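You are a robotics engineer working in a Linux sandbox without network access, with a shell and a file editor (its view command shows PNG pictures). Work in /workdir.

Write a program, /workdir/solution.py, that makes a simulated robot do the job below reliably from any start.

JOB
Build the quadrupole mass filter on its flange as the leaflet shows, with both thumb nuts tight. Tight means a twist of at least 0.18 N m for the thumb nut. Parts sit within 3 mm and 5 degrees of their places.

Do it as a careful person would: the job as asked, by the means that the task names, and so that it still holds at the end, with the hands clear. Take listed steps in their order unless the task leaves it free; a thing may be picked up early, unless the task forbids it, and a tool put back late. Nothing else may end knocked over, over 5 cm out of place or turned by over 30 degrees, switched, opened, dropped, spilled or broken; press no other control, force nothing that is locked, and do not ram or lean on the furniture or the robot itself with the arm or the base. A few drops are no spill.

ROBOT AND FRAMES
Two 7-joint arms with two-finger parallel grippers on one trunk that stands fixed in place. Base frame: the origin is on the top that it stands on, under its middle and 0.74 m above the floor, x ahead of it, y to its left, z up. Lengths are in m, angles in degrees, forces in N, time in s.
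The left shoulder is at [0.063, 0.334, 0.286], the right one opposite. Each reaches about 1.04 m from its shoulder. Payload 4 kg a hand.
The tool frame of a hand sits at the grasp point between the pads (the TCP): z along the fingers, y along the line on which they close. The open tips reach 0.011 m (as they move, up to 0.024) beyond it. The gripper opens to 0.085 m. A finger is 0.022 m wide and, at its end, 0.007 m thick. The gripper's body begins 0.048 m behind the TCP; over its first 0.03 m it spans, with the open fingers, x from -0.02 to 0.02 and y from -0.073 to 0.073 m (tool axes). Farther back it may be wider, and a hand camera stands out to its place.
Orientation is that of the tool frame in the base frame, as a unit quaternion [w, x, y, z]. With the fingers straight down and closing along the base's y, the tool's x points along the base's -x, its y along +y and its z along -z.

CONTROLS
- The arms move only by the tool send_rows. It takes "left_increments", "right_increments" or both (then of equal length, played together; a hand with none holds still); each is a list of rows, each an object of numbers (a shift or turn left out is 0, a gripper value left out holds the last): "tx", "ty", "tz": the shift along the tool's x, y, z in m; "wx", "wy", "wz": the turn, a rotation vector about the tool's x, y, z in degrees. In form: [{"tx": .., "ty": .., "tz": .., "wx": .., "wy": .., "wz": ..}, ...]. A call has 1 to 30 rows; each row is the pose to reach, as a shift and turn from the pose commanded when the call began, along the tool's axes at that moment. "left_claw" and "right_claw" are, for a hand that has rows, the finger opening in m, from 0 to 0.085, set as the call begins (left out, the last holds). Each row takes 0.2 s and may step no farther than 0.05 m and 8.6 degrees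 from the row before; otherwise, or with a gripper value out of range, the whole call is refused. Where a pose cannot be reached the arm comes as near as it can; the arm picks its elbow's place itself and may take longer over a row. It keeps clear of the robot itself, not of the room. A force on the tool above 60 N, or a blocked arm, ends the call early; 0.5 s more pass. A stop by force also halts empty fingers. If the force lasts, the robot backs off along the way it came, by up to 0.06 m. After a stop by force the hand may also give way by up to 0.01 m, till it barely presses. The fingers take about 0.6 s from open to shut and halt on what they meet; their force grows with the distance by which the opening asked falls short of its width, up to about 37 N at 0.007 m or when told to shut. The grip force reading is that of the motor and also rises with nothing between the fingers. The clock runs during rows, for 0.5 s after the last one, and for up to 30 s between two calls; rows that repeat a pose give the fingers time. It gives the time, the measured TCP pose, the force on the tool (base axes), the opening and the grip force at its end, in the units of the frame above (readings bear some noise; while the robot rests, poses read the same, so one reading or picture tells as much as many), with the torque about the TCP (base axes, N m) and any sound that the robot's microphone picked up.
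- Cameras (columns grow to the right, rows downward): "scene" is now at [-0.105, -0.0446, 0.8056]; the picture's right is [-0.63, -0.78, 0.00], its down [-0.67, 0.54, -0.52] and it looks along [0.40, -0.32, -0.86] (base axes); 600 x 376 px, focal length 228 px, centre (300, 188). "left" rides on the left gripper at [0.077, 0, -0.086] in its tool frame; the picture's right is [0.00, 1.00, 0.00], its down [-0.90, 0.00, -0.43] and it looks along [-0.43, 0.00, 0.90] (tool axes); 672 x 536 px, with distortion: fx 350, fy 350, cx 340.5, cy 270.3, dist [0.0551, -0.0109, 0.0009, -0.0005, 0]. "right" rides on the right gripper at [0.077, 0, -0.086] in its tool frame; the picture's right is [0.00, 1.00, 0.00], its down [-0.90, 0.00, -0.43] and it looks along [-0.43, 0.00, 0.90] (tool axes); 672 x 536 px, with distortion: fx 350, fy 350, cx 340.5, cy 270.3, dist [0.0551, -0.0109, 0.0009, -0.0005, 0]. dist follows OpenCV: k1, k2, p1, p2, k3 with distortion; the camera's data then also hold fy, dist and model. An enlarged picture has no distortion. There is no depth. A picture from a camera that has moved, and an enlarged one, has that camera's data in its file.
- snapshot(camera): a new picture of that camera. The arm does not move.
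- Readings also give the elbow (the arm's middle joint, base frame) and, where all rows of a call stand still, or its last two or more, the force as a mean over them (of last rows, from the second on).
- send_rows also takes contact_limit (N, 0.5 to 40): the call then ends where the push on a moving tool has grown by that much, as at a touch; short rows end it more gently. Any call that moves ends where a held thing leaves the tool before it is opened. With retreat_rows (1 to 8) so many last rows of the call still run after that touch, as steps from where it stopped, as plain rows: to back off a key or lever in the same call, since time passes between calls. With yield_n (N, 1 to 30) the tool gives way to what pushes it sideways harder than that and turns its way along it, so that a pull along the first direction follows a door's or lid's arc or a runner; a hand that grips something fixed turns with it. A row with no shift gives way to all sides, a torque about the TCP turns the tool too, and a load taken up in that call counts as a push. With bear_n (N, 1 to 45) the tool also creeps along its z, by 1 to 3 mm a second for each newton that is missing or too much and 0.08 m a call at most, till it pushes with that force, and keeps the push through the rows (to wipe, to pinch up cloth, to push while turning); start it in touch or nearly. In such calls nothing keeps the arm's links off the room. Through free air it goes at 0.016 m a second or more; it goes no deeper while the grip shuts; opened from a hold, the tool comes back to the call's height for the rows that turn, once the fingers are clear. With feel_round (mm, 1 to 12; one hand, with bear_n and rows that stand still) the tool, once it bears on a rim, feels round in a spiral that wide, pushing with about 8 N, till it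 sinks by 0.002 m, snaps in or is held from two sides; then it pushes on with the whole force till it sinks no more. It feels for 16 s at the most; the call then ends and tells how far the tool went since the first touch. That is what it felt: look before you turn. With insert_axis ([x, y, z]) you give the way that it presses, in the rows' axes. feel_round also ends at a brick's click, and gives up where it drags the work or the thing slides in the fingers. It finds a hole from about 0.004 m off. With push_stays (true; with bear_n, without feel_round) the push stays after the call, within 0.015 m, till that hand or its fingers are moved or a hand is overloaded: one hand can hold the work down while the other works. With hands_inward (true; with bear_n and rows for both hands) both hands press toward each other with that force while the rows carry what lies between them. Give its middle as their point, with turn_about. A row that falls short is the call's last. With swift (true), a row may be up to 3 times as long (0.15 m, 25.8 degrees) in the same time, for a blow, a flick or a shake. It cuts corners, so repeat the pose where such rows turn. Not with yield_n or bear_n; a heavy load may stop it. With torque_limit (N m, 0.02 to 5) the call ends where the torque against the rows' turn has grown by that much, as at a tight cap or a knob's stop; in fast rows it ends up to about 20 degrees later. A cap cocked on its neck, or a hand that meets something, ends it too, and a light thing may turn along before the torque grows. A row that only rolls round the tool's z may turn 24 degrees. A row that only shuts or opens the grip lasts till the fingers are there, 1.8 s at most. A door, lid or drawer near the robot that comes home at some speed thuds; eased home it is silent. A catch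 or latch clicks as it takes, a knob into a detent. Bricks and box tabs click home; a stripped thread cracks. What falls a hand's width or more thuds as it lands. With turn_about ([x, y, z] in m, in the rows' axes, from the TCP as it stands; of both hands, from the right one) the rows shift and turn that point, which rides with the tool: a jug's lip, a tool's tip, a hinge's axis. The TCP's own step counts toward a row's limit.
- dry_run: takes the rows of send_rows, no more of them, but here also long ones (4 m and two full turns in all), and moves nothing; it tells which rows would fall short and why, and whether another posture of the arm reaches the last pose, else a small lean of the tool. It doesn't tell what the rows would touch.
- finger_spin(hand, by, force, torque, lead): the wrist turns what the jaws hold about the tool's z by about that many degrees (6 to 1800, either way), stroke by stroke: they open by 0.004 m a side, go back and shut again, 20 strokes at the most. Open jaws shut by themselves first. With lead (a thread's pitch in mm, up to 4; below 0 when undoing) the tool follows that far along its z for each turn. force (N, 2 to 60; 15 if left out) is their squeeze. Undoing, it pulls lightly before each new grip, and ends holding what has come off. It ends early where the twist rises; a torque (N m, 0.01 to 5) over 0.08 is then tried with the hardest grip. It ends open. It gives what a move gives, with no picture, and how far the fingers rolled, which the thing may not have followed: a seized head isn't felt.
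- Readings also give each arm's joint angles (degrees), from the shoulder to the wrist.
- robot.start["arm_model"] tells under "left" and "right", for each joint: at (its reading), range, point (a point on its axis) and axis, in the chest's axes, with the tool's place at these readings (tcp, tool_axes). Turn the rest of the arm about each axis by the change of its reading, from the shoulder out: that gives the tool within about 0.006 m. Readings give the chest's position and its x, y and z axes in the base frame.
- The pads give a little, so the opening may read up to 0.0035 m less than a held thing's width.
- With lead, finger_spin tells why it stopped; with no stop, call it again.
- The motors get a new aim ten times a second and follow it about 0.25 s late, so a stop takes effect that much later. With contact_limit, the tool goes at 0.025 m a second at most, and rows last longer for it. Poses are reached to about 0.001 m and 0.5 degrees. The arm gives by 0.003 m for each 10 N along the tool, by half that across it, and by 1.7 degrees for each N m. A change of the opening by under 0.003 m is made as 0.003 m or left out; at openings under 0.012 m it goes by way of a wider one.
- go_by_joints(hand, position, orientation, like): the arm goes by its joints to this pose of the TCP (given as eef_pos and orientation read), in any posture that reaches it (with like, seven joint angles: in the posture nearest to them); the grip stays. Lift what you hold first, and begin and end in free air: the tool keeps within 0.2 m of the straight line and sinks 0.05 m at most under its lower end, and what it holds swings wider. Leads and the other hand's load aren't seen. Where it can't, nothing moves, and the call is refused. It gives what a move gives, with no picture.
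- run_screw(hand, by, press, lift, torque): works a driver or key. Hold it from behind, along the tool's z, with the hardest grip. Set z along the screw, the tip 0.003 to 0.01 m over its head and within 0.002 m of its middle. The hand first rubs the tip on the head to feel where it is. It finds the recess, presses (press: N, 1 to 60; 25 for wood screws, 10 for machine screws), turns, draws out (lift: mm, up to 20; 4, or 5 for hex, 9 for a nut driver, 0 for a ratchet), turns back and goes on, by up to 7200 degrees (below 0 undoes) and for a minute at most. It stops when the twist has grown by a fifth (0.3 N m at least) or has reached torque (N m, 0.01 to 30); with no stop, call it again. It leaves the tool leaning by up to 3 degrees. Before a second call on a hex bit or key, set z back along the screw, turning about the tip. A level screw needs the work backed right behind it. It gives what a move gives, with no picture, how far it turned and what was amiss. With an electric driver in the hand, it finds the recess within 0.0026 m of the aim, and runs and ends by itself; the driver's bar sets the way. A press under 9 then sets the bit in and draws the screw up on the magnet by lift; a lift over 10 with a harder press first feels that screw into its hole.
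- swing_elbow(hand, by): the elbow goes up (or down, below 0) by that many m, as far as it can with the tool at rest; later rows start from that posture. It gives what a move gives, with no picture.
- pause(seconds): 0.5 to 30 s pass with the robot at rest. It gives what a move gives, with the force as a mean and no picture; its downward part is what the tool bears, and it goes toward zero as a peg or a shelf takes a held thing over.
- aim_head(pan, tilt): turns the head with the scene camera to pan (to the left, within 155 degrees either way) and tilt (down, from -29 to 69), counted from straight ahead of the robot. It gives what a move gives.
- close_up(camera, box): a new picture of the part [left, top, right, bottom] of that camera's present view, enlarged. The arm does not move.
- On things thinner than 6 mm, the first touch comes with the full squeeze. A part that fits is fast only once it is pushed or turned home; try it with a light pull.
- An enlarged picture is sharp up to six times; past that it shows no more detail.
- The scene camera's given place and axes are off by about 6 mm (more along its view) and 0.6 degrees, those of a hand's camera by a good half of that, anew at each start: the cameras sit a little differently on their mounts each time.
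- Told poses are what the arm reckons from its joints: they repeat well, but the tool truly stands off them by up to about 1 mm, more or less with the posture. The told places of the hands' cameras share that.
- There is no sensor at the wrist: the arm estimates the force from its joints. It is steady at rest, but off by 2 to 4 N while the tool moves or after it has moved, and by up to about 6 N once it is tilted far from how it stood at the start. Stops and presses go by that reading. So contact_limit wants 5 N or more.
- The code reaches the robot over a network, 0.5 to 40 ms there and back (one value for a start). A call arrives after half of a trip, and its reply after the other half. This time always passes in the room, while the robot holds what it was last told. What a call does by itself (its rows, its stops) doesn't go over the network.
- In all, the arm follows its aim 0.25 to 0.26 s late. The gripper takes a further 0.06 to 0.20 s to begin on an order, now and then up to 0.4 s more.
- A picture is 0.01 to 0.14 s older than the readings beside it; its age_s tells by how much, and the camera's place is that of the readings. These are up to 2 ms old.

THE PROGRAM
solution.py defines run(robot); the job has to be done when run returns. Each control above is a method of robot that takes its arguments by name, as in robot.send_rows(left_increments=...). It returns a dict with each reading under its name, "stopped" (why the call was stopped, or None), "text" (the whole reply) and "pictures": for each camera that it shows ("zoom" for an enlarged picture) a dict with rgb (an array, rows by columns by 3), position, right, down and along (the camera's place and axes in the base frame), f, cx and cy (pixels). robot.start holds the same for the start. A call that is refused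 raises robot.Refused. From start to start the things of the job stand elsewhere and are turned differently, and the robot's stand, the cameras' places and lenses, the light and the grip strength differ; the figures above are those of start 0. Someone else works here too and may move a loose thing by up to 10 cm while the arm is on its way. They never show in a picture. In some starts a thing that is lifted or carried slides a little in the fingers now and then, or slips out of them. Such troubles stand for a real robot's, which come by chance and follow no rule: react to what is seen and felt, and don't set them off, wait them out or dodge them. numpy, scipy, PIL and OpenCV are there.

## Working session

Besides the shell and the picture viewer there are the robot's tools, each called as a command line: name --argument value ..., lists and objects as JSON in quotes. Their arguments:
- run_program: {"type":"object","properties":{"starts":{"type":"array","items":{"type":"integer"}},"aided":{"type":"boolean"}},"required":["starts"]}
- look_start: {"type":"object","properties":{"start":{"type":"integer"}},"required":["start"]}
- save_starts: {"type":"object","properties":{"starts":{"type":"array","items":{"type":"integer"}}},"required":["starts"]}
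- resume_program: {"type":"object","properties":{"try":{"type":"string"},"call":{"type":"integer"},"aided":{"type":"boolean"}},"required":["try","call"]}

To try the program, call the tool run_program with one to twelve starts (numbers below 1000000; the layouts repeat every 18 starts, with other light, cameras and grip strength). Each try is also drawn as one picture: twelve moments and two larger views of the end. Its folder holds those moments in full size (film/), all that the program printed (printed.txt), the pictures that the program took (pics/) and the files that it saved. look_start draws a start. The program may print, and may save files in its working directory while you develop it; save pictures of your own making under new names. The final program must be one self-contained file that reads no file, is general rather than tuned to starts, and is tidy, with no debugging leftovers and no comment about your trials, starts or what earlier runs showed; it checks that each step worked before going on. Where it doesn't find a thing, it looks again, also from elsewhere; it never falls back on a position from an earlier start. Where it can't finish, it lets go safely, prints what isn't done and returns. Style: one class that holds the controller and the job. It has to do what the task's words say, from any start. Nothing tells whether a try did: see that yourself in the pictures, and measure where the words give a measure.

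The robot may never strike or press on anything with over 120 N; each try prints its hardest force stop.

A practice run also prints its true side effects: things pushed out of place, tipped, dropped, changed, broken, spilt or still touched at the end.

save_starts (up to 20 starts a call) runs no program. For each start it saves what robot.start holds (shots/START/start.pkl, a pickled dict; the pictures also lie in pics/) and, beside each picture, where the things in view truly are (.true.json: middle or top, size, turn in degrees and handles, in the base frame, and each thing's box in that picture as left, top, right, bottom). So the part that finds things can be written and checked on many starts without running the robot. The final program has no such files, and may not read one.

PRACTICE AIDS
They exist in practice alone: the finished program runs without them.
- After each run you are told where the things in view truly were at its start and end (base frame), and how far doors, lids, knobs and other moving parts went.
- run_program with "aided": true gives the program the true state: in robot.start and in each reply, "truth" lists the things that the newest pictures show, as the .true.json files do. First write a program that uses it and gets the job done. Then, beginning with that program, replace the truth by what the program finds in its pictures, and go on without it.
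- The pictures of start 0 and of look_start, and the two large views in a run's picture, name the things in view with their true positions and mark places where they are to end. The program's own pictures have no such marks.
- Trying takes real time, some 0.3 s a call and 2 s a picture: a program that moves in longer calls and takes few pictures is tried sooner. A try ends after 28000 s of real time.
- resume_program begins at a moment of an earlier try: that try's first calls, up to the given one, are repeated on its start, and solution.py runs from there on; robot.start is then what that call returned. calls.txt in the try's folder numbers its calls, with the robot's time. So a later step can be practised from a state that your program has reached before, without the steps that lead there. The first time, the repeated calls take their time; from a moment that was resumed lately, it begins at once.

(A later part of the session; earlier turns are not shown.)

```bash
cd /workdir; cat dev/p2_motion.py dev/p3_look.py
```

```text
    # ---- Moving ----

    def tool(self, hand):
        w, x, y, z = self.now[hand + "_orientation"]
        return frame(self.now[hand + "_eef_pos"], Rotation.from_quat([x, y, z, w]).as_matrix())

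    def rows(self, hand, poses):
        moves = [inv(self.aim[hand]) @ pose for pose in poses]
        numbers = [np.r_[move[:3, 3], np.degrees(rotation_vector(move[:3, :3]))].tolist() for move in moves]
        return {hand + "_increments": [dict(zip(("tx", "ty", "tz", "wx", "wy", "wz"), row)) for row in numbers]}

    def play(self, hand, poses, opening=None, **options):
        """Runs through the poses and tells whether the hand got to the last."""
        if opening is not None:
            options[hand + "_claw"] = float(opening)
        for first in range(0, len(poses), 20):
            chunk = poses[first:first + 20]
            self.now = self.robot.send_rows(**self.rows(hand, chunk), **options)
            asked, reached = chunk[-1], self.tool(hand)
            error = inv(asked) @ reached
            off, askew = norm(error[:3, 3]), rotation_vector(error[:3, :3])
            missed = bool(self.now["stopped"]) or off > 4 * MM or norm(askew) > 0.05
            drift = frame(0.4 * error[:3, 3], rotation(0.4 * askew))
            self.aim[hand] = reached if missed or off > 1.5 * MM else asked @ drift
            self.check_hold(hand)
            if missed:
                return False
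        return True

    def part_with(self):
        """Notes that the held part leaves the fingers, and gives the place."""
        self.released.append(middle_of(self.held.kind, self.tool(self.held.hand) @ self.held.pose))
        self.held = None
        return self.released[-1]

    def check_hold(self, hand):
        if self.held and self.now[hand + "_gripper_width"] < PARTS[self.held.kind].width / 2:
            kind = self.held.kind
            self.astray[kind] = self.part_with()
            raise RuntimeError(f"the {kind} slipped out of the fingers")

    @staticmethod
    def roll(hand, pose):
        """About how far the last joint stands from its middle."""
        upright = rotation(swing(pose[:3, 2], -UP)) @ pose[:3, :3]
        return wrap(azimuth(SHOULDER[hand] - carry(pose, -HAND_LENGTH * UP)) - azimuth(-upright[:, 0]))

    def strain(self, hand, pose):
        """A cost that grows toward the arm's limits and is infinite beyond them."""
        wrist = carry(pose, -HAND_LENGTH * UP)
        span, out = norm(wrist - SHOULDER[hand]), unit(wrist - SHOULDER[hand])
        roll = abs(self.roll(hand, pose))
        if not 0.255 < span < 0.728 or roll > 140:
            return np.inf
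        along = (span ** 2 + FOREARM ** 2 - UPPER_ARM ** 2) / (2 * span)
        forearm = along * out - np.sqrt(FOREARM ** 2 - along ** 2) * unit(UP - out * out[2])
        bend = angle(forearm, pose[:3, 2])
        from_other = min(norm((carry(pose, -back * UP) - SHOULDER[OTHER[hand]])[:2]) for back in (0.05, 0.15, 0.3))
        if bend > 114 or from_other < 0.1:
            return np.inf
        excess = np.array([(span - 0.67) * 25, (0.3 - span) * 15, (bend - 100) / 15, (0.14 - from_other) * 50])
        return np.maximum(excess, 0).sum() + 0.4 * (roll / 140) ** 2

    def line(self, hand, start, goal, step):
        """Poses from one to another, rolled the way that keeps the last joint in its range."""
        tip = swing(start[:3, 2], goal[:3, 2])
        twist = azimuth(((rotation(tip) @ start[:3, :3]).T @ goal[:3, :3])[:, 0])
        twist += 360 * round((self.roll(hand, goal) - self.roll(hand, start) - twist) / 360)
        degrees = np.degrees(norm(tip)) + abs(twist)
        number = int(max(distance(start, goal) / step, degrees / min(8, 600 * step))) + 1
        return [frame(start[:3, 3] + f * (goal[:3, 3] - start[:3, 3]),
                      rotation(f * tip) @ start[:3, :3] @ turn("z", f * twist))
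                for f in np.arange(1, number + 1) / number]

    def path(self, hand, stops, step):
        legs = zip([self.aim[hand]] + stops, stops)
        return [pose for start, goal in legs if not np.allclose(start, goal)
                for pose in self.line(hand, start, goal, step) + [goal]] or stops[-1:]

    def move(self, hand, goal, step=0.02, **options):
        return self.play(hand, self.path(hand, [goal], step), **options)

    def in_reach(self, hand, stops):
        poses = self.path(hand, stops, 0.05)
        poses = poses[::-(len(poses) // 28 + 1)][::-1]
        return "every row is in reach" in self.robot.dry_run(**self.rows(hand, poses))

    def route(self, hand, goal, then=()):
        """The stops of a way to the goal that keeps clear of all known things, or None."""
        start, opening = self.aim[hand], self.now[hand + "_gripper_width"]
        own, others = hand_solids(opening, opening), self.obstacles()
        if self.held:
            own = np.vstack([own, placed(SOLIDS[self.held.kind], self.held.pose)])
        at_ends = gaps([start, goal], own, others)

        def clear(stops):
            poses = self.path(hand, stops, 0.01)
            from_ends = np.array([[norm((pose - end)[:2, 3]) for end in (start, goal)] for pose in poses])
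            wanted = np.minimum((at_ends + 0.25 * np.maximum(from_ends - 0.02, 0)[..., None]).min(1), 0.02)
            return np.all(gaps(poses, own, others) > wanted - 2 * MM)

        def via(pose, aside, level):
            away = unit((pose[:3, 3] - SHOULDER[OTHER[hand]]) * (1, 1, 0) + (0.1, 0, 0))
            return shifted(pose, aside * away + UP * max(0, level - pose[2, 3]))

        top = max(start[2, 3], goal[2, 3])
        for leave, arrive in ((0, 0), (0.1, 0), (0, 0.1)):
            for level in (0, top, top + 0.04, top + 0.09, top + 0.15):
                stops = [via(start, leave, 0), via(start, leave, level),
                         via(goal, arrive, level), via(goal, arrive, 0), goal]
                if clear(stops):
                    if self.in_reach(hand, stops + list(then)):
                        return stops
                    break
        return None

    def travel(self, hand, goal, then=(), opening=None):
        """Goes to the goal if there is a way, and if the poses that are to follow are in reach."""
        self.park(OTHER[hand])
        stops = self.route(hand, goal, then)
        if stops is None:
            return False
        self.parked.discard(hand)
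        if not self.play(hand, self.path(hand, stops, 0.045), opening):
            raise RuntimeError(f"the {hand} arm was held up on its way")
        return True

    def unwind(self, hand):
        """Rolls the free hand back from the end of its last joint's range."""
        model = self.robot.start["arm_model"][hand]
        way = np.sign(np.dot(model["axis"][6], np.array(model["tool_axes"])[:, 2]))
        joint = way * self.now[hand + "_joint angles"][6]
        back = np.arange(8, abs(joint) - 82, 8) * -np.sign(joint)
        self.play(hand, [self.aim[hand] @ frame(axes=turn("z", degrees)) for degrees in back])

    def park(self, hand):
        """Takes an arm up and out of the way, with its elbow up."""
        if hand in self.parked:
            return
        place = np.array([0.3, 0.2, 0.36] if hand == "left" else [0.42, -0.55, 0.36])
        goal = frame(place, down(azimuth(SHOULDER[hand] - place)))
        self.move(hand, shifted(self.aim[hand], UP * max(0, 0.26 - self.aim[hand][2, 3])), 0.045)
        self.unwind(hand)
        if min(self.now[hand + "_joint angles"][1::2]) < 0:
            self.now = self.robot.go_by_joints(hand=hand, position=place.tolist(), like=[0, 20, 0, 90, 0, 75, 0],
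                                               orientation=np.roll(Rotation.from_matrix(goal[:3, :3]).as_quat(), 1).tolist())
            self.aim[hand] = self.tool(hand)
        if not self.move(hand, goal, 0.045):
            raise RuntimeError(f"the {hand} arm did not get out of the way")
        self.parked.add(hand)

    # ---- Looking ----

    def seated_solids(self, flange):
        return np.vstack([NOTHING] + [placed(SOLIDS[s.kind], flange @ frame(s.seat)) for s in self.seated])

    def fixtures(self):
        """The solids of the flange with its parts, and of the boards."""
        return np.vstack([placed(SOLIDS["flange"], self.flange), self.seated_solids(self.flange)]
                         + [placed(SOLIDS[name], pose) for name, pose in self.boards.items()])

    def obstacles(self, without=None):
        loose = [placed(SOLIDS[one.kind], one.pose) for one in self.loose if one is not without]
        return np.vstack([TABLE, self.leaflet, self.fixtures()] + loose)

    def look(self, hand, points, margin, hidden=NOTHING):
        """An enlarged picture from a hand's camera that shows some points, with a margin round them."""
        tool, lens, opening = self.tool(hand), self.lenses[hand], self.now[hand + "_gripper_width"]
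        view = SimpleNamespace(pose=tool @ lens.pose @ self.mounts[hand], f=lens.f, centre=lens.centre)
        points, size = np.reshape(points, (-1, 3)), np.array(lens.rgb.shape[1::-1])
        at = self.project(view, points)
        reach = np.ptp(at, axis=0) / 2 + margin * lens.f / carry(inv(view.pose), points)[:, 2].mean()
        reach = size * np.clip(max(reach / size), 0.085, 0.5)
        middle = np.clip((at.min(0) + at.max(0)) / 2, reach, size - reach)
        box = np.r_[middle - reach, middle + reach].astype(int).tolist()
        shot = self.robot.close_up(camera=hand, box=box)["pictures"]["zoom"]
        fingers = placed(hand_solids(opening, opening)[:7], tool)
        return self.prepared(shot, self.mounts[hand], np.vstack([fingers, hidden]))

    def watch(self, point, away, views, hands=SHOULDER):
        """Brings a camera before a point and gives its hand, or None.

        Each view is a bearing from the arm's side, a tilt from the vertical and a roll, the best first.
        """
        options = []
        for hand, (rank, (bearing, tilt, roll)) in product(hands, enumerate(views)):
            toward = azimuth(SHOULDER[hand] - point)
            sight = turn("z", toward + bearing) @ turn("y", tilt) @ turn("z", -bearing)
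            axes = sight @ down(-roll, 10)
            goal = frame(point + away * sight[:, 2] - axes @ self.lenses[hand].pose[:3, 3], axes)
            options.append((self.strain(hand, goal) + 0.3 * rank + 0.8 * (hand in self.parked), hand, goal))
        for cost, hand, goal in sorted(options, key=lambda option: option[0]):
            if cost < np.inf and self.travel(hand, goal):
                return hand
        return None

    def overview(self):
        """Enlarged pictures of the table from the head."""
        view, pictures = self.prepared(self.robot.snapshot(camera="scene")["pictures"]["scene"]), []
        size = np.array(view.rgb.shape[1::-1])
        for x, y in product((0.08, 0.42, 0.76), (-0.34, 0.0)):
            at = self.project(view, np.array(list(product((x - 0.18, x + 0.18), (y - 0.18, y + 0.18), [0]))))
            low, high = np.clip([at.min(0), at.max(0)], 0, size).astype(int).tolist()
            if min(np.subtract(high, low)) > 20:
                pictures.append(self.prepared(self.robot.close_up(camera="scene", box=low + high)["pictures"]["zoom"]))
        return pictures

    def find_leaflet(self):
        """Finds the leaflet where it stands before the robot, for the hands to keep clear of it."""
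        self.robot.aim_head(pan=0, tilt=42)
        picture = self.prepared(self.robot.snapshot(camera="scene")["pictures"]["scene"])
        places, guesses = np.mgrid[0.3:1.0:0.008, -0.15:0.3:0.008, 0:1].reshape(3, -1, 1).transpose(1, 2, 0), []
        for yaw in range(-40, 41, 2):
            points, along = self.visible_edges(EDGES["leaflet"][::2], frame(axes=turn("z", yaw)), 10 * UP)
            ways = self.project(picture, places + points + along * MM) - self.project(picture, places + points)
            score = self.agreement(picture, places + points, self.double_angle(ways))
            guesses.append((score.max(), frame(places[score.argmax(), 0], turn("z", yaw))))
        fits = [self.fit([picture], EDGES["leaflet"], guess, (5, 5, 3), (0.4, 0.4, 1))
                for _, guess in sorted(guesses, key=lambda guess: -guess[0])[:6]]
        best = max(fits, key=lambda fit: fit.merit)
        if best.support > 0.4:
            self.leaflet = placed(SOLIDS["leaflet"], best.pose)

    def spot(self, pictures, name, middle, reach, most):
        """Fits of the flange's face or of a board, the best first."""
        level, pixel, yaws = (16, 1.5, range(0, 45, 5)) if name == "flange" else (8, 3, range(-180, 180, 3))
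        fits = []
        for guess in self.search(pictures, EDGES[name], np.eye(4), middle, reach, most, level * MM, pixel * MM, yaws):
            picture = min(pictures, key=lambda p: norm(self.project(p, guess[:3, 3]) - np.array(p.rgb.shape[1::-1]) / 2))
            fits.append(self.fit([picture], EDGES[name], guess, (2, 2, 2), (0.3, 0.3, 2)))
        return sorted(fits, key=lambda fit: -fit.merit)

    def fit_flange(self, picture, guess, with_parts=False, slack=1):
        """Fits what shows of the flange and its studs and, if asked, of the parts on it."""
        groups = [FLANGE] + [EDGES[s.kind] + np.r_[s.seat / MM, np.zeros(10)] for s in self.seated if with_parts]
        level = frame(guess[:3, 3] * (1, 1, 0), turn("z", azimuth(guess[:3, 0])))
        return self.fit([picture], np.vstack(groups), level, (1.5, 1.5, 0.4 * slack), (0.07 * slack, 0.07 * slack, 1.5),
                        screens=self.seated_solids(level))

    def find_flange(self, picture, slack=1):
        """Finds the flange and the way its studs lie, anywhere in a picture."""
        fits = []
        for face in self.spot([picture], "flange", self.flange[:3, 3], 0.2, 3)[:1]:
            for degrees in range(0, 360, 45):
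                fit = self.fit_flange(picture, face.pose @ frame(axes=turn("z", degrees)), True, slack)
                fit.merit -= 0.0002 * angle(fit.pose[:3, 0], self.flange[:3, 0])
                fits.append(fit)
        best = max(fits, key=lambda fit: fit.merit, default=None)
        if best and best.support > 0.45:
            self.flange = best.pose
            return True
        return False

    def measure_flange(self, hand):
        """Renews the flange's pose; False if it has to be looked at again."""
        hidden = placed(SOLIDS[self.held.kind], self.tool(hand) @ self.held.pose) if self.held else NOTHING
        points = carry(self.flange, FLANGE[:, :3] * MM)
        fit = self.fit_flange(self.look(hand, points, 8 * MM, hidden), self.flange)
        if fit.support > 0.5:
            self.flange = fit.pose
            return True
        self.find_flange(self.look(hand, points, 0.12, hidden))
        return False

    def calibrate(self, hand):
        """Learns how a hand's camera sits on its mount, from views of the flange."""
        sightings = []
        for bearing, roll in ((180, 0), (90, 100), (0, 0), (-90, -100), (135, -50), (-135, 50)):
            middle = carry(self.flange, 0.02 * UP)
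< truncated 10 characters >  if len(sightings) == 4 or not self.watch(middle, 0.29, [(bearing, t, roll) for t in (20, 12, 4, -4)], [hand]):
                continue
            if not sightings and not self.find_flange(self.look(hand, middle, 0.12), slack=10):
                return False
            picture = self.look(hand, carry(self.flange, FLANGE[:, :3] * MM), 12 * MM)
            fit = self.fit_flange(picture, self.flange, slack=10)
            fit = self.fit([picture], FLANGE, fit.pose, (1.5, 1.5, 4), (0.7, 0.7, 1.5))
            if fit.support > 0.55:
                sightings.append((picture.pose, inv(picture.pose) @ fit.pose))
        if len(sightings) < 3:
            return False
        mount, flange, misfit = self.solve_mount(sightings, self.flange)
        if misfit < 10:
            self.mounts[hand], self.flange = self.mounts[hand] @ mount, flange
        return misfit < 10

    def has_colour(self, picture, kind, pose):
        model = PARTS[kind]
        pose = flipped(kind, pose) if pose[2, 2] < 0 else pose
        if not model.round:
            points = np.array(list(product((-0.04, -0.022, 0.022, 0.04), (-0.013, 0.013), [model.height])))
        elif pose[2, 2] > 0.7:
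            points = circle({"rod": 3, "nut": 9}.get(kind, 5.3), model.height / MM)[:, :3] * MM
        else:
            points = np.outer(np.linspace(0.1, 0.9, 15), model.height * UP)
        at = self.project(picture, carry(pose, points))[None].astype(np.float32)
        red, green, blue = np.median(cv2.remap(picture.rgb, at, None, cv2.INTER_LINEAR)[0], axis=0) + 5.0
        colour = np.log(red / green), np.log(red / blue), max(red, green, blue) / picture.white
        return np.all((model.colour[:, 0] < colour) & (colour < model.colour[:, 1]))

    def drop(self, kind, pose):
        """How far a part is above the nearest of the tops under its middle or, if it leans, under its lower end."""
        model, middle, fixtures = PARTS[kind], middle_of(kind, pose), self.fixtures()
        steep = abs(pose[2, 2])
        foot = middle - pose[:3, 2] * np.sign(pose[2, 2]) * model.height / 2 * (steep > 0.06)
        under = gaps([frame(foot * (1, 1, 0))], solid(0, 200)[None], fixtures)[0] < 0
        tops = list(fixtures[under, 2] + fixtures[under, 14]) or [0.0]
        lowest = middle[2] - (model.height * steep + model.width * norm(pose[:2, 2]) * (steep < 0.99)) / 2
        return min((lowest - top for top in tops), key=abs)

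    def grounded(self, picture, kind, pose, within):
        """A part slid along the line of sight onto the top that is under it, if that is near enough."""
        drop, sight = self.drop(kind, pose), middle_of(kind, pose) - picture.pose[:3, 3]
        return shifted(pose, -sight * drop / sight[2]) if -4 * within < drop < within else pose

    def rests(self, kind, place):
        """How a part may rest near a place: its pose over the origin, and how to search for it so."""
        model = PARTS[kind]
        floors, half = [8 * MM if model.round else 14 * MM], model.width / 2
        if kind in self.astray and norm((place - self.flange[:3, 3])[:2]) < 0.15:
            floors += [s.seat[2] + PARTS[s.kind].height for s in self.seated if not PARTS[s.kind].round][-1:]
        for floor in floors:
            pixel, yaws = (0.7 * MM, [0]) if model.round else (1.5 * MM, range(0, 180, 5))
            yield frame(floor * UP), dict(level=floor + model.height, pixel=pixel, yaws=yaws)
            if kind in self.astray and model.round:
                yaws = range(0, 180, 4) if model.either_way else range(0, 360, 8)
                yield (frame((model.height / 2, 0, floor + half), turn("y", -90)),
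                       dict(level=floor + 1.5 * half, band=0.6 * half, pixel=half / 9, yaws=yaws))

    def suited(self, picture, kind, pose):
        """The picture as it best shows a part in about that pose, with the model that goes with it.

        For a part that may lie anywhere, the edges of all that is fixed are struck out.
        """
        picture = SimpleNamespace(**vars(picture), model=EDGES[kind])
        if kind in self.astray:
            things = [(FLANGE, self.flange)] + [(EDGES[name], place) for name, place in self.boards.items()]
            things += [(EDGES[s.kind], self.flange @ frame(s.seat)) for s in self.seated]
            clear = (picture.margin > 0).astype(np.uint8)
            for edges, place in things:
                edges = self.uncovered(edges, place, picture, self.seated_solids(self.flange))
                points, along = self.visible_edges(edges, place, picture.pose[:3, 3])
                strokes = self.project(picture, np.stack([points - 3 * MM * along, points + 3 * MM * along], axis=1))
                cv2.polylines(clear, list(strokes.round().astype(np.int32)), False, 0)
            picture.margin = cv2.distanceTransform(clear, cv2.DIST_L2, 3)
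        if kind == "rod" and abs(pose[2, 2]) < 0.7:
            picture = self.golden(picture)
            picture.model = EDGES["rod outline"]
        return picture

    def fit_lying(self, pictures, kind, pose):
        """The rough pose of a part on its side, which may lean on something or lie on top of it."""
        def fit(guess, shift, twist, ways):
            return self.fit(pictures, pictures[0].model, guess, (*shift, PARTS[kind].height / MM / 12), (5, twist, 0.01),
                            (ways, guess[:3, :3]), middle_of(kind, guess), self.fixtures())

        middle, way = middle_of(kind, pose), unit(pose[:3, 2] * (1, 1, 0))
        level, sight = np.cross(way, UP), unit(pictures[0].pose[:3, 3] - middle)
        flat = frame(middle, np.column_stack([np.cross(level, way), level, way])) @ frame(-PARTS[kind].height / 2 * UP)
        flat = self.grounded(pictures[0], kind, flat, 0.05)
        fits = [fit(flat, (0.5, 1.5), 0.5, flat[:3, :3])]
        fits[0].merit += 0.06
        for tip, lift in product((-25, 0, 25), (0.006, 0.022)):
            guess = self.nudged(flat, middle_of(kind, flat), np.r_[lift * sight, np.radians(tip) * level])
            fits.append(fit(guess, (8, 2), 9, np.column_stack([sight, level, way])))
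        return max(fits, key=lambda one: one.merit).pose

    def fit_part(self, pictures, kind, pose, shift, twist, unsure=False):
        """Fits what shows of a part; its distance from the first camera is the least certain.

        If its pose is unsure, it may be upside down or lean, though a plate is likeliest to lie flat.
        """
        model, edges, upright, screens = PARTS[kind], pictures[0].model, abs(pose[2, 2]) > 0.7, self.fixtures()
        shifts, twists = (shift, shift, 2.5 * shift), (twist, twist, 0.01 if model.round else 4)
        fits = []
        for way in [pose] + [flipped(kind, pose)] * (unsure and not model.either_way):
            if unsure and not upright:
                way = self.fit_lying(pictures, kind, way)
            pivot = middle_of(kind, way) + upright * np.sign(way[2, 2]) * way[:3, 2] * model.height / 2
            sight = rotation(swing(UP, pictures[0].pose[:3, 3] - pivot))
            fits.append(self.fit(pictures, edges, way, shifts, twists, (sight, way[:3, :3]), pivot, screens))
            if model.round:
                fits[-1].pose = self.grounded(pictures[0], kind, fits[-1].pose, (5 if len(pictures) == 1 else 2) * MM)
            elif kind in self.astray:
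                flat = self.nudged(way, pivot, np.r_[0, 0, 0, swing(way[:3, 2], way[2, 2] * UP)])
                flat = self.grounded(pictures[0], kind, flat, 20 * MM)
                fits.append(self.fit(pictures, edges, flat, (shift, shift, 0.3), (0.2, 0.2, 4), screens=screens))
                fits[-1].evidence *= 1.15
        return max(fits, key=lambda fit: fit.evidence)

    def sightings(self, picture, kind, middle, reach):
        """The fits of all that looks like a part of a kind."""
        model, astray = PARTS[kind], kind in self.astray
        for rest, how in self.rests(kind, middle):
            shown = self.suited(picture, kind, rest)
            shift, twist, least = (1.2, 1.5, 0.42 if rest[2, 2] > 0.7 else 0.36) if model.round else (2, 10, 0.55)
            guesses = [self.grounded(picture, kind, guess, 10 * MM * (astray and model.round))
                       for guess in self.search([shown], shown.model, rest, middle, reach, 200 if astray else 40, **how)
                       if self.has_colour(picture, kind, guess) and abs(self.drop(kind, guess)) < 40 * MM]
            for guess in guesses[:self.left(kind) + (6 if astray else 3)]:
                fit = self.fit_part([shown], kind, guess, shift, twist, astray)
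                if fit.support > least and self.has_colour(picture, kind, fit.pose):
                    yield SimpleNamespace(kind=kind, first_look=picture, looks=[], **vars(fit))

    def find_parts(self, picture, kinds, middle, reach):
        """The parts of these kinds that show in a picture; where two fits overlap, the better founded one."""
        found = [one for kind in kinds for one in self.sightings(picture, kind, middle, reach)]
        kept, taken = [], np.vstack([TABLE, placed(SOLIDS["flange"][0], self.flange), self.seated_solids(self.flange)])
        for one in sorted(found, key=lambda one: -one.evidence):
            free = gaps([one.pose], np.array(SOLIDS[one.kind]), taken).min() > -8 * MM
            if free and sum(other.kind == one.kind for other in kept) < self.left(one.kind) and not any(
                    self.overlays(picture, one, other) for other in kept):
                kept.append(one)
                taken = np.vstack([taken, placed(SOLIDS[one.kind], one.pose)])
        return kept

    def overlays(self, picture, one, other):
        """Whether a part's highest face shows just where another part does."""
        eye, top = picture.pose[:3, 3], max((pose[:3, 3] for pose in (one.pose, flipped(one.kind, one.pose))),
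                                            key=lambda point: point[2])
        return not self.in_sight(top[None] + 0.2 * unit(top - eye), eye, placed(SOLIDS[other.kind], other.pose))[0]

    def left(self, kind):
        """How many parts of a kind are still to be put in."""
        return sum(s.kind == kind for s in STEPS[len(self.seated):])

    def survey(self, place, kinds, attempt=0):
        """Looks at a place from above, and renews what is known of the boards and parts there."""
        roll = (0, 60, -60, 110, -110)[attempt % 5]
        hand = self.watch(place, 0.33, [(0, tilt, roll) for tilt in (5, -8, 18, 30, -20)])
        if hand is None:
            return []
        picture = self.look(hand, place, 0.135, self.leaflet)
        for name in {PARTS[kind].board for kind in kinds}:
            for fit in self.spot([picture], name, place, 0.25, 3)[:1]:
                if fit.support > 0.5:
                    self.boards[name] = fit.pose
        found = self.find_parts(picture, [kind for kind in kinds if self.left(kind)], place, 0.18)
        self.loose = found + [one for one in self.loose
                              if one.kind not in kinds or norm((one.pose[:3, 3] - place)[:2]) > 0.15]
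        return found

    def locate(self, kind, attempt):
        """Finds the loose parts of a kind: where one was lost, on their board, or anywhere on the table.

        With each second attempt it looks at one more place before it settles for what it has seen.
        """
        board = PARTS[kind].board
        kinds = [other for other in PARTS if PARTS[other].board == board]
        places = [self.astray[kind]] if kind in self.astray else []
        places += [self.boards[board][:3, 3]] if board in self.boards else self.leads[board]
        raster = np.array(list(product(np.arange(0.06, 0.9, 0.16), np.arange(-0.32, 0.05, 0.17), [0])))
        places += sorted(raster, key=lambda place: norm(place - (places or [self.flange[:3, 3]])[0]))
        for number, place in enumerate(places):
            if number == 1:
                self.astray.setdefault(kind, places[0])
            self.survey(np.r_[place[:2], 0.03], kinds, attempt)
            known = [one for one in self.loose if one.kind == kind]
            if known and number >= attempt // 2:
                if number:
                    self.astray[kind] = max(known, key=lambda one: one.merit).pose[:3, 3]
                return known
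        raise RuntimeError(f"no {kind} is to be seen")

    def check_grip(self, hand):
        """Sees how the held part lies between the fingers, and renews what is known of it."""
        kind, tool = self.held.kind, self.tool(hand)
        pose, pivot = tool @ self.held.pose, carry(tool, (fingertip(PARTS[kind].width) - 5 * MM) * UP)

        def fit(guess, slide, swivel):
            return self.fit([picture], EDGES[kind], guess, (slide, 0.3 + slide / 15, slide),
                            (min(swivel, 1.5), swivel, min(swivel, 1.5)), (tool[:3, :3], tool[:3, :3]), pivot)

        picture = self.look(hand, outline(kind, pose), 10 * MM)
        best, far = fit(pose, 0.6, 0.5), fit(pose, 3, 5)
        if far.merit > best.merit + 0.02:
            best = fit(far.pose, 1, 0.8)
        if best.support < 0.55:
            picture = self.look(hand, outline(kind, pose), 35 * MM)
            for degrees in range(-40, 41, 8):
                guess = self.nudged(pose, pivot, np.r_[0, 0, 0, np.radians(degrees) * tool[:3, 1]])
                best = max(best, fit(fit(guess, 6, 4).pose, 1, 0.8), key=lambda fit: fit.merit)
        if best.support < 0.42:
            raise RuntimeError(f"the {kind} cannot be made out between the fingers")
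        self.held.pose = inv(tool) @ best.pose

    def inspect(self, step):
        """The pose of a part on its stud or in its hole, at whatever height; None if it is not there."""
        twist = 0.3 if PARTS[step.kind].round else 1.0
        upper = EDGES[step.kind][EDGES[step.kind][:, 2] > PARTS[step.kind].height / MM - 20]
        views = [(bearing, 22, roll) for bearing, roll in ((90, 60), (-90, -60), (0, 0), (180, 0), (45, 0), (-135, 0))]
        for attempt in range(3):
            hand = self.watch(carry(self.flange, 0.09 * UP), 0.23, views[2 * attempt:])
            if not (hand and self.measure_flange(hand)):
                continue
            poses = [self.flange @ frame(np.r_[step.seat[:2], height])
                     for height in np.arange(step.seat[2], step.entry + 3 * MM, 3 * MM)]
            picture = self.look(hand, [outline(step.kind, pose) for pose in (poses[0], poses[-1])], 5 * MM)
            fits = []
            for pose in poses:
                fits.append(self.fit([picture], upper, pose, (0.8, 0.8, 1.2), (twist, twist, twist / 2),
                                     screens=self.seated_solids(self.flange)))
                if fits[-1].support > 0.7:
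                    break
            best = max(fits, key=lambda fit: fit.merit)
            if best.support > (0.38 if self.has_colour(picture, step.kind, best.pose) else 0.55):
                return best.pose
        return None
```

```bash
cd /workdir; cat dev/p4_hand.py
```

```text
    # ---- Taking and putting ----

    @staticmethod
    def grips(kind):
        """Ways to hold a part: a cost, and the tool's pose in the part's frame."""
        model = PARTS[kind]
        rim = (4 if kind == "nut" else 2) * MM
        axis = np.outer(np.arange(rim, model.height - rim + 0.1 * MM, 0.5 * MM), UP)
        offsets = (0, 2, -2, 4.5, -4.5, 7, -7) if model.round else (0, 12, -12, 33, -33)
        leans = (0, 12, -12, 24, -24, 36, -36, 48, -48) + (60, -60, 72, -72, 90) * model.round
        for lean, offset, (rank, depth) in product(leans, offsets, enumerate(model.depths)):
            axes, tip = down(0, lean), np.array([offset * MM, 0, model.height - depth])
            cost = 0.4 * rank + abs(lean) / (30 if lean > 0 else 16) + abs(offset) / (3 if model.round else 25)
            if model.round:
                x, _, z = ((axis - tip) @ axes).T
                bite = 0.5 * np.sum((np.abs(x) < 10 * MM) & (z < -MM))
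                cost += 6 / min(bite, 8) if bite > 3 else np.inf
            if cost < np.inf and (depth > 0 or abs(lean) > 30):
                yield cost, frame(tip - axes[:, 2] * fingertip(model.width), axes)

    @staticmethod
    def spins(kind):
        return [frame(axes=turn("z", degrees)) for degrees in range(0, 360, 15 if PARTS[kind].round else 180)]

    @staticmethod
    def above(tool, height):
        """The tool drawn back upward, in the plane between its fingers."""
        return shifted(tool, height * unit(UP - tool[:3, 1] * tool[2, 1]))

    def placings(self, hand, step, grip):
        """Ways to bring a part so held to its seat, the best first: a cost, its spin, and how high it is let go."""
        model, options, others = PARTS[step.kind], [], self.obstacles()
        own = hand_solids(model.width, model.width + 7 * MM)
        lowest = (THREAD_START - 3 * MM if step.kind == "nut" else step.seat[2] + MM)
        heights = lowest + np.array([0, 2, 4, 7, 10, 13, 16, 20, 24, 28, 34, 42, 52, 65, 80, 100, 130]) * MM
        heights = np.r_[heights[heights < step.entry], step.entry + 10 * MM]
        for spin in self.spins(step.kind):
            tools = [self.flange @ frame(np.r_[step.seat[:2], height]) @ spin @ grip for height in heights]
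            strain = max(self.strain(hand, tools[0]), self.strain(hand, tools[-1]))
            if strain < np.inf:
                gap = np.minimum.accumulate(gaps(tools, own, others).min(1)[::-1])[::-1]
                costs = np.where((gap > MM) & (heights <= step.latest), strain + (heights - lowest) / 0.04, np.inf)
                costs += 1.5 * np.exp(-gap / (2 * MM))
                options.append((costs.min(), spin, heights[costs.argmin()]))
        return sorted((option for option in options if option[0] < np.inf), key=lambda option: option[0])

    def attitudes(self, kind, grip):
        """Ways to put a part so held on the table: a cost, and its pose over the origin.

        It may stand, lie on its side, or lean so far toward its underside that it tips onto it.
        """
        model, own = PARTS[kind], hand_solids(PARTS[kind].width, PARTS[kind].width + 7 * MM)
        for tilt in (0,) + (90, -90) * model.round + (35, -35, 55, -55) * (not model.either_way):
            rest = frame(axes=turn("y", tilt)) @ frame(-model.height / 2 * UP)
            sunk = gaps([rest], np.array(SOLIDS[kind]), TABLE[None]).min()
            fall = max(0, sunk - gaps([rest @ grip], own, TABLE[None]).min())
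            lean = angle((rest @ grip)[:3, 2], -UP)
            if lean < 80 and fall < 15 * MM:
                yield abs(tilt) / 25 + (lean / 50) ** 2 + 150 * fall, shifted(rest, (fall - sunk) * UP)

    def grasps(self, parts, step, detour):
        """Ways to take one of the parts, the best first.

        With a direct grasp the part can go into its seat; with any other it has to be set down first, at the
        cost of a detour. Each way is worked out only when it is the cheapest left: first its hand, then its opening.
        """
        model, queue, known, order = PARTS[step.kind], [], {}, count()

        def offer(cost, **details):
            if cost < np.inf:
                heappush(queue, (cost, next(order), SimpleNamespace(**details)))

        def onward(hand, hold):
            if (hand, id(hold)) not in known:
                seats = self.placings(hand, step, hold) if angle(hold[:3, 2], -UP) < 50 else []
                known[hand, id(hold)] = [min((option[0] for option in options), default=np.inf)
                                         for options in (seats, self.attitudes(step.kind, hold))]
            return known[hand, id(hold)]

        same, over = np.eye(4), flipped(step.kind, np.eye(4))
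        for one, (cost, hold) in product(parts, self.grips(step.kind)):
            lever = abs(carry(hold, fingertip(model.width) * UP)[2] - model.height / 2) * norm(one.pose[:2, 2])
            for end in (same, over):
                if (one.pose @ end)[2, 2] > -0.6:
                    offer(cost + 120 * lever - one.merit, part=one, end=end if model.either_way else same,
                          hold=hold if model.either_way else end @ hold)
        while queue:
            cost, _, grasp = heappop(queue)
            if hasattr(grasp, "opening"):
                yield grasp
            elif hasattr(grasp, "hand"):
                tools = [self.above(grasp.part.pose @ grasp.grip, height * MM) for height in (0, 7, 16, 30, 50)]
                for play, extra in ((12 * MM, 0), (6 * MM, 0.7), (3.5 * MM, 2.5)):
                    gap = gaps(tools, hand_solids(model.width, model.width + play), self.obstacles(grasp.part)).min(0)
                    if gap.min() > 0 and self.strain(grasp.hand, tools[-1]) < np.inf:
                        seat, table = onward(grasp.hand, grasp.hold)
                        direct = grasp.square and seat < np.inf
                        extra += 1.5 * np.exp(-gap / (2 * MM)).sum() + (seat if direct else table + detour)
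                        offer(cost + extra, opening=model.width + play, direct=direct, **vars(grasp))
            else:
                for spin, hand in product(self.spins(step.kind), SHOULDER):
                    grip = grasp.end @ spin @ grasp.hold
                    tool = grasp.part.pose @ grip
                    if tool[2, 2] < -0.55:
                        extra = self.strain(hand, tool) + 0.5 * (hand in self.parked) + 2 * abs(tool[2, 1])
                        offer(cost + extra, hand=hand, grip=grip, square=True, **vars(grasp))
                        if not model.round and abs(tool[2, 1]) > 0.05:
                            tip = frame(fingertip(model.width) * UP)
                            level = frame(axes=turn("x", np.degrees(np.arctan(-tool[2, 1] / tool[2, 2]))))
                            offer(cost + extra, hand=hand, grip=grip @ tip @ level @ inv(tip), square=False, **vars(grasp))

    def approach(self, parts, step, detour):
        """Brings a hand over one of the parts, and gives the grasp once a close look agrees with it."""
        model = PARTS[step.kind]
        refused = []
        for _ in range(6):
            for grasp in self.grasps(parts, step, detour):
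                one, tool = grasp.part, grasp.part.pose @ grasp.grip
                if len(refused) < 100 and not any(alike(tool, other, 8 * MM) for other in refused):
                    if self.travel(grasp.hand, self.above(tool, 50 * MM), [tool], grasp.opening):
                        break
                    refused.append(tool)
            else:
                raise RuntimeError(f"there is no way to take the {step.kind}")
            picture = self.look(grasp.hand, outline(one.kind, one.pose), (10 if one.pose[2, 2] > 0.99 else 22) * MM)
            fit = self.fit_part(self.masked(picture, one.kind), one.kind, one.pose, 1.5, 2 if model.round else 4)
            if fit.support < 0.48:
                parts, self.loose = ([other for other in group if other is not one] for group in (parts, self.loose))
                if not parts:
                    raise RuntimeError(f"the {step.kind} is not where it was seen")
                continue
            one.pose, parts = fit.pose, [one]
            if alike(one.pose @ grasp.grip, tool, 2.5 * MM):
                return grasp
        raise RuntimeError(f"the looks at the {step.kind} do not agree")

    def take(self, grasp):
        """Goes down to a part and shuts the fingers on it."""
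        hand, one, tool = grasp.hand, grasp.part, grasp.part.pose @ grasp.grip
        self.move(hand, self.above(tool, 25 * MM))
        self.move(hand, tool, 0.005, contact_limit=8)
        if distance(self.tool(hand), tool) > 2.5 * MM:
            raise RuntimeError(f"the fingers met something on their way to the {one.kind}")
        self.move(hand, self.aim[hand], opening=0)
        self.loose = [other for other in self.loose if other is not one]
        if abs(self.now[hand + "_gripper_width"] - PARTS[one.kind].width) > 2.5 * MM:
            self.move(hand, self.aim[hand], opening=grasp.opening)
            raise RuntimeError(f"the fingers did not shut on the {one.kind}")
        self.held = SimpleNamespace(kind=one.kind, hand=hand, pose=inv(grasp.hold))

    def let_go(self):
        hand, width = self.held.hand, PARTS[self.held.kind].width
        self.part_with()
        self.move(hand, self.aim[hand], opening=width + 7 * MM)

    def carry_to_flange(self, step):
        """Takes the held part to where the camera sees the flange past it, and measures the flange."""
        hand, model = self.held.hand, PARTS[step.kind]
        face = EDGES["flange"][:, :3] * MM
        own = np.vstack([hand_solids(model.width, model.width)[:7], placed(SOLIDS[step.kind], self.held.pose)])
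        for attempt in range(3):
            options = []
            for cost, spin, _ in self.placings(hand, step, inv(self.held.pose))[:3]:
                hover = self.flange @ frame(np.r_[step.seat[:2], 0.18]) @ spin @ inv(self.held.pose)
                for x, y in product(np.arange(-0.12, 0.13, 0.04), repeat=2):
                    tool = shifted(hover, (x, y, 0.02 * attempt))
                    camera = SimpleNamespace(**{**vars(self.lenses[hand]), "pose": tool @ self.lenses[hand].pose})
                    points = carry(self.flange, face)
                    shown = np.all(np.abs(self.project(camera, points) / camera.centre - 1) < 0.9, axis=1)
                    shown &= self.in_sight(points, camera.pose[:3, 3],
                                           np.vstack([placed(own, tool), self.seated_solids(self.flange)]))
                    options.append((cost + self.strain(hand, tool) - 6 * shown.mean() + 4 * np.hypot(x, y), tool))
            options = [tool for cost, tool in sorted(options, key=lambda option: option[0])[:8] if cost < np.inf]
            if any(self.travel(hand, tool) for tool in options) and self.measure_flange(hand):
                return
        raise RuntimeError(f"the {step.kind} cannot be brought to the flange")

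    def seat_pose(self, step, spin, height, aside=(0, 0)):
        """The tool's pose with the held part over its seat."""
        return self.flange @ frame(np.r_[step.seat[:2] + aside, height]) @ spin @ inv(self.held.pose)

    def held_height(self):
        """How high over the table the held part's underside is; of a plate, at the higher of its holes."""
        pose = inv(self.flange) @ self.tool(self.held.hand) @ self.held.pose
        return pose[2, 3] + abs(pose[2, 0]) * (0 if PARTS[self.held.kind].round else 34 * MM)

    def ease_past(self, step, spin, edge, attempt):
        """Lowers the held part past an edge at some height, and tells whether it got past.

        Later attempts aim a little aside. Where the part is caught, it goes on in a small helix.
        """
        def ring(radius, phase):
            return radius * np.array([np.cos(phase), np.sin(phase)])

        hand, aside = self.held.hand, ring(min(attempt, 1.5) * 0.5 * MM, 2.4 * attempt)
        spin = spin @ frame(axes=turn("z", (0, 0, 0.6, -0.6)[attempt % 4]))
        self.move(hand, self.seat_pose(step, spin, edge + 3 * MM, aside), 3 * MM, contact_limit=10)
        below = self.seat_pose(step, spin, edge - 6 * MM, aside)
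        if not self.move(hand, below, 1.5 * MM, contact_limit=6):
            heights = self.held_height() - 0.2 * MM * np.arange(14)
            self.play(hand, [self.seat_pose(step, spin, height, aside + ring(1.1 * MM, 1.1 * i))
                             for i, height in enumerate(heights)] + [self.seat_pose(step, spin, heights[-1], aside)])
            self.move(hand, below, 1.5 * MM, contact_limit=6)
        self.check_grip(hand)
        return self.held_height() < edge - 3.5 * MM

    def enter(self, step):
        """Starts the held part onto the studs or into its hole; gives its spin and how high it is to be let go."""
        hand = self.held.hand
        for attempt in range(4):
            for _ in range(3):
                for _, spin, release in self.placings(hand, step, inv(self.held.pose))[:8]:
                    hover = self.seat_pose(step, spin, step.entry + 10 * MM)
                    if self.travel(hand, hover, [self.seat_pose(step, spin, release)]):
                        break
                else:
                    raise RuntimeError(f"the {step.kind} cannot go into its seat as it is held")
                self.check_grip(hand)
                if distance(self.seat_pose(step, spin, step.entry + 10 * MM), hover) < 2 * MM:
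                    break
            if self.ease_past(step, spin, step.entry, attempt):
                return spin, release
            self.move(hand, shifted(self.aim[hand], 18 * MM * UP), 0.005)
            self.carry_to_flange(step)
        raise RuntimeError(f"the {step.kind} does not go in")

    def lower(self, step, spin, release):
        """Slides the held part down its guide, lets it go and draws the hand clear."""
        hand = self.held.hand
        if step.entry > STUD_STEP > step.latest and self.held_height() > STUD_STEP - 3 * MM:
            any(self.ease_past(step, spin, STUD_STEP, attempt) for attempt in range(8))
        if release < self.held_height() - MM:
            self.move(hand, self.seat_pose(step, spin, release), 0.004, contact_limit=8)
        self.let_go()
        self.rise(hand)

    def rise(self, hand):
        """Draws an empty hand straight up: over the studs if it is near them, else a little."""
        place = self.aim[hand][:3, 3]
        near = norm((place - self.flange[:3, 3])[:2]) < 0.12
        self.move(hand, shifted(self.aim[hand], UP * max(0.03, near * (0.2 - place[2]))))

    def free_spots(self):
        """Poses on the table for the held part, the best first."""
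        hand, kind, grip = self.held.hand, self.held.kind, inv(self.held.pose)
        width, others, options = PARTS[kind].width, self.obstacles()[1:], []
        own = np.vstack([hand_solids(width, width + 7 * MM), placed(SOLIDS[kind], self.held.pose)])
        spots = [frame(self.flange[:3, 3] * (1, 1, 0) + (x, y, 0))
                 for x, y in product(np.arange(-0.18, 0.19, 0.03), np.arange(-0.12, 0.04, 0.03))]
        crowding = -gaps(spots, solid(0, 100, radius=50)[None], others).min(1) / 0.02 + self.dice.random(len(spots))
        for (cost, rest), i, yaw in product(self.attitudes(kind, grip), np.argsort(crowding)[:12], range(0, 360, 30)):
            pose = spots[i] @ frame(axes=turn("z", yaw)) @ rest
            cost += crowding[i] + self.strain(hand, pose @ grip)
            if cost < np.inf and gaps([pose @ grip], own, others).min() > 8 * MM:
                options.append((cost, pose))
        return [pose for _, pose in sorted(options, key=lambda option: option[0])]

    def set_down(self):
        """Puts the held part on a free spot of the table, from where it can be taken anew."""
        hand, kind, grip = self.held.hand, self.held.kind, inv(self.held.pose)
        for pose in self.free_spots()[:60]:
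            if self.travel(hand, shifted(pose @ grip, 30 * MM * UP), [pose @ grip]):
                self.move(hand, shifted(pose @ grip, -2 * MM * UP), 0.004, contact_limit=6)
                break
        else:
            self.move(hand, shifted(self.aim[hand], -self.aim[hand][2, 3] * UP), 0.004, contact_limit=6)
        self.let_go()
        self.astray[kind] = self.released.pop()
        self.rise(hand)
```

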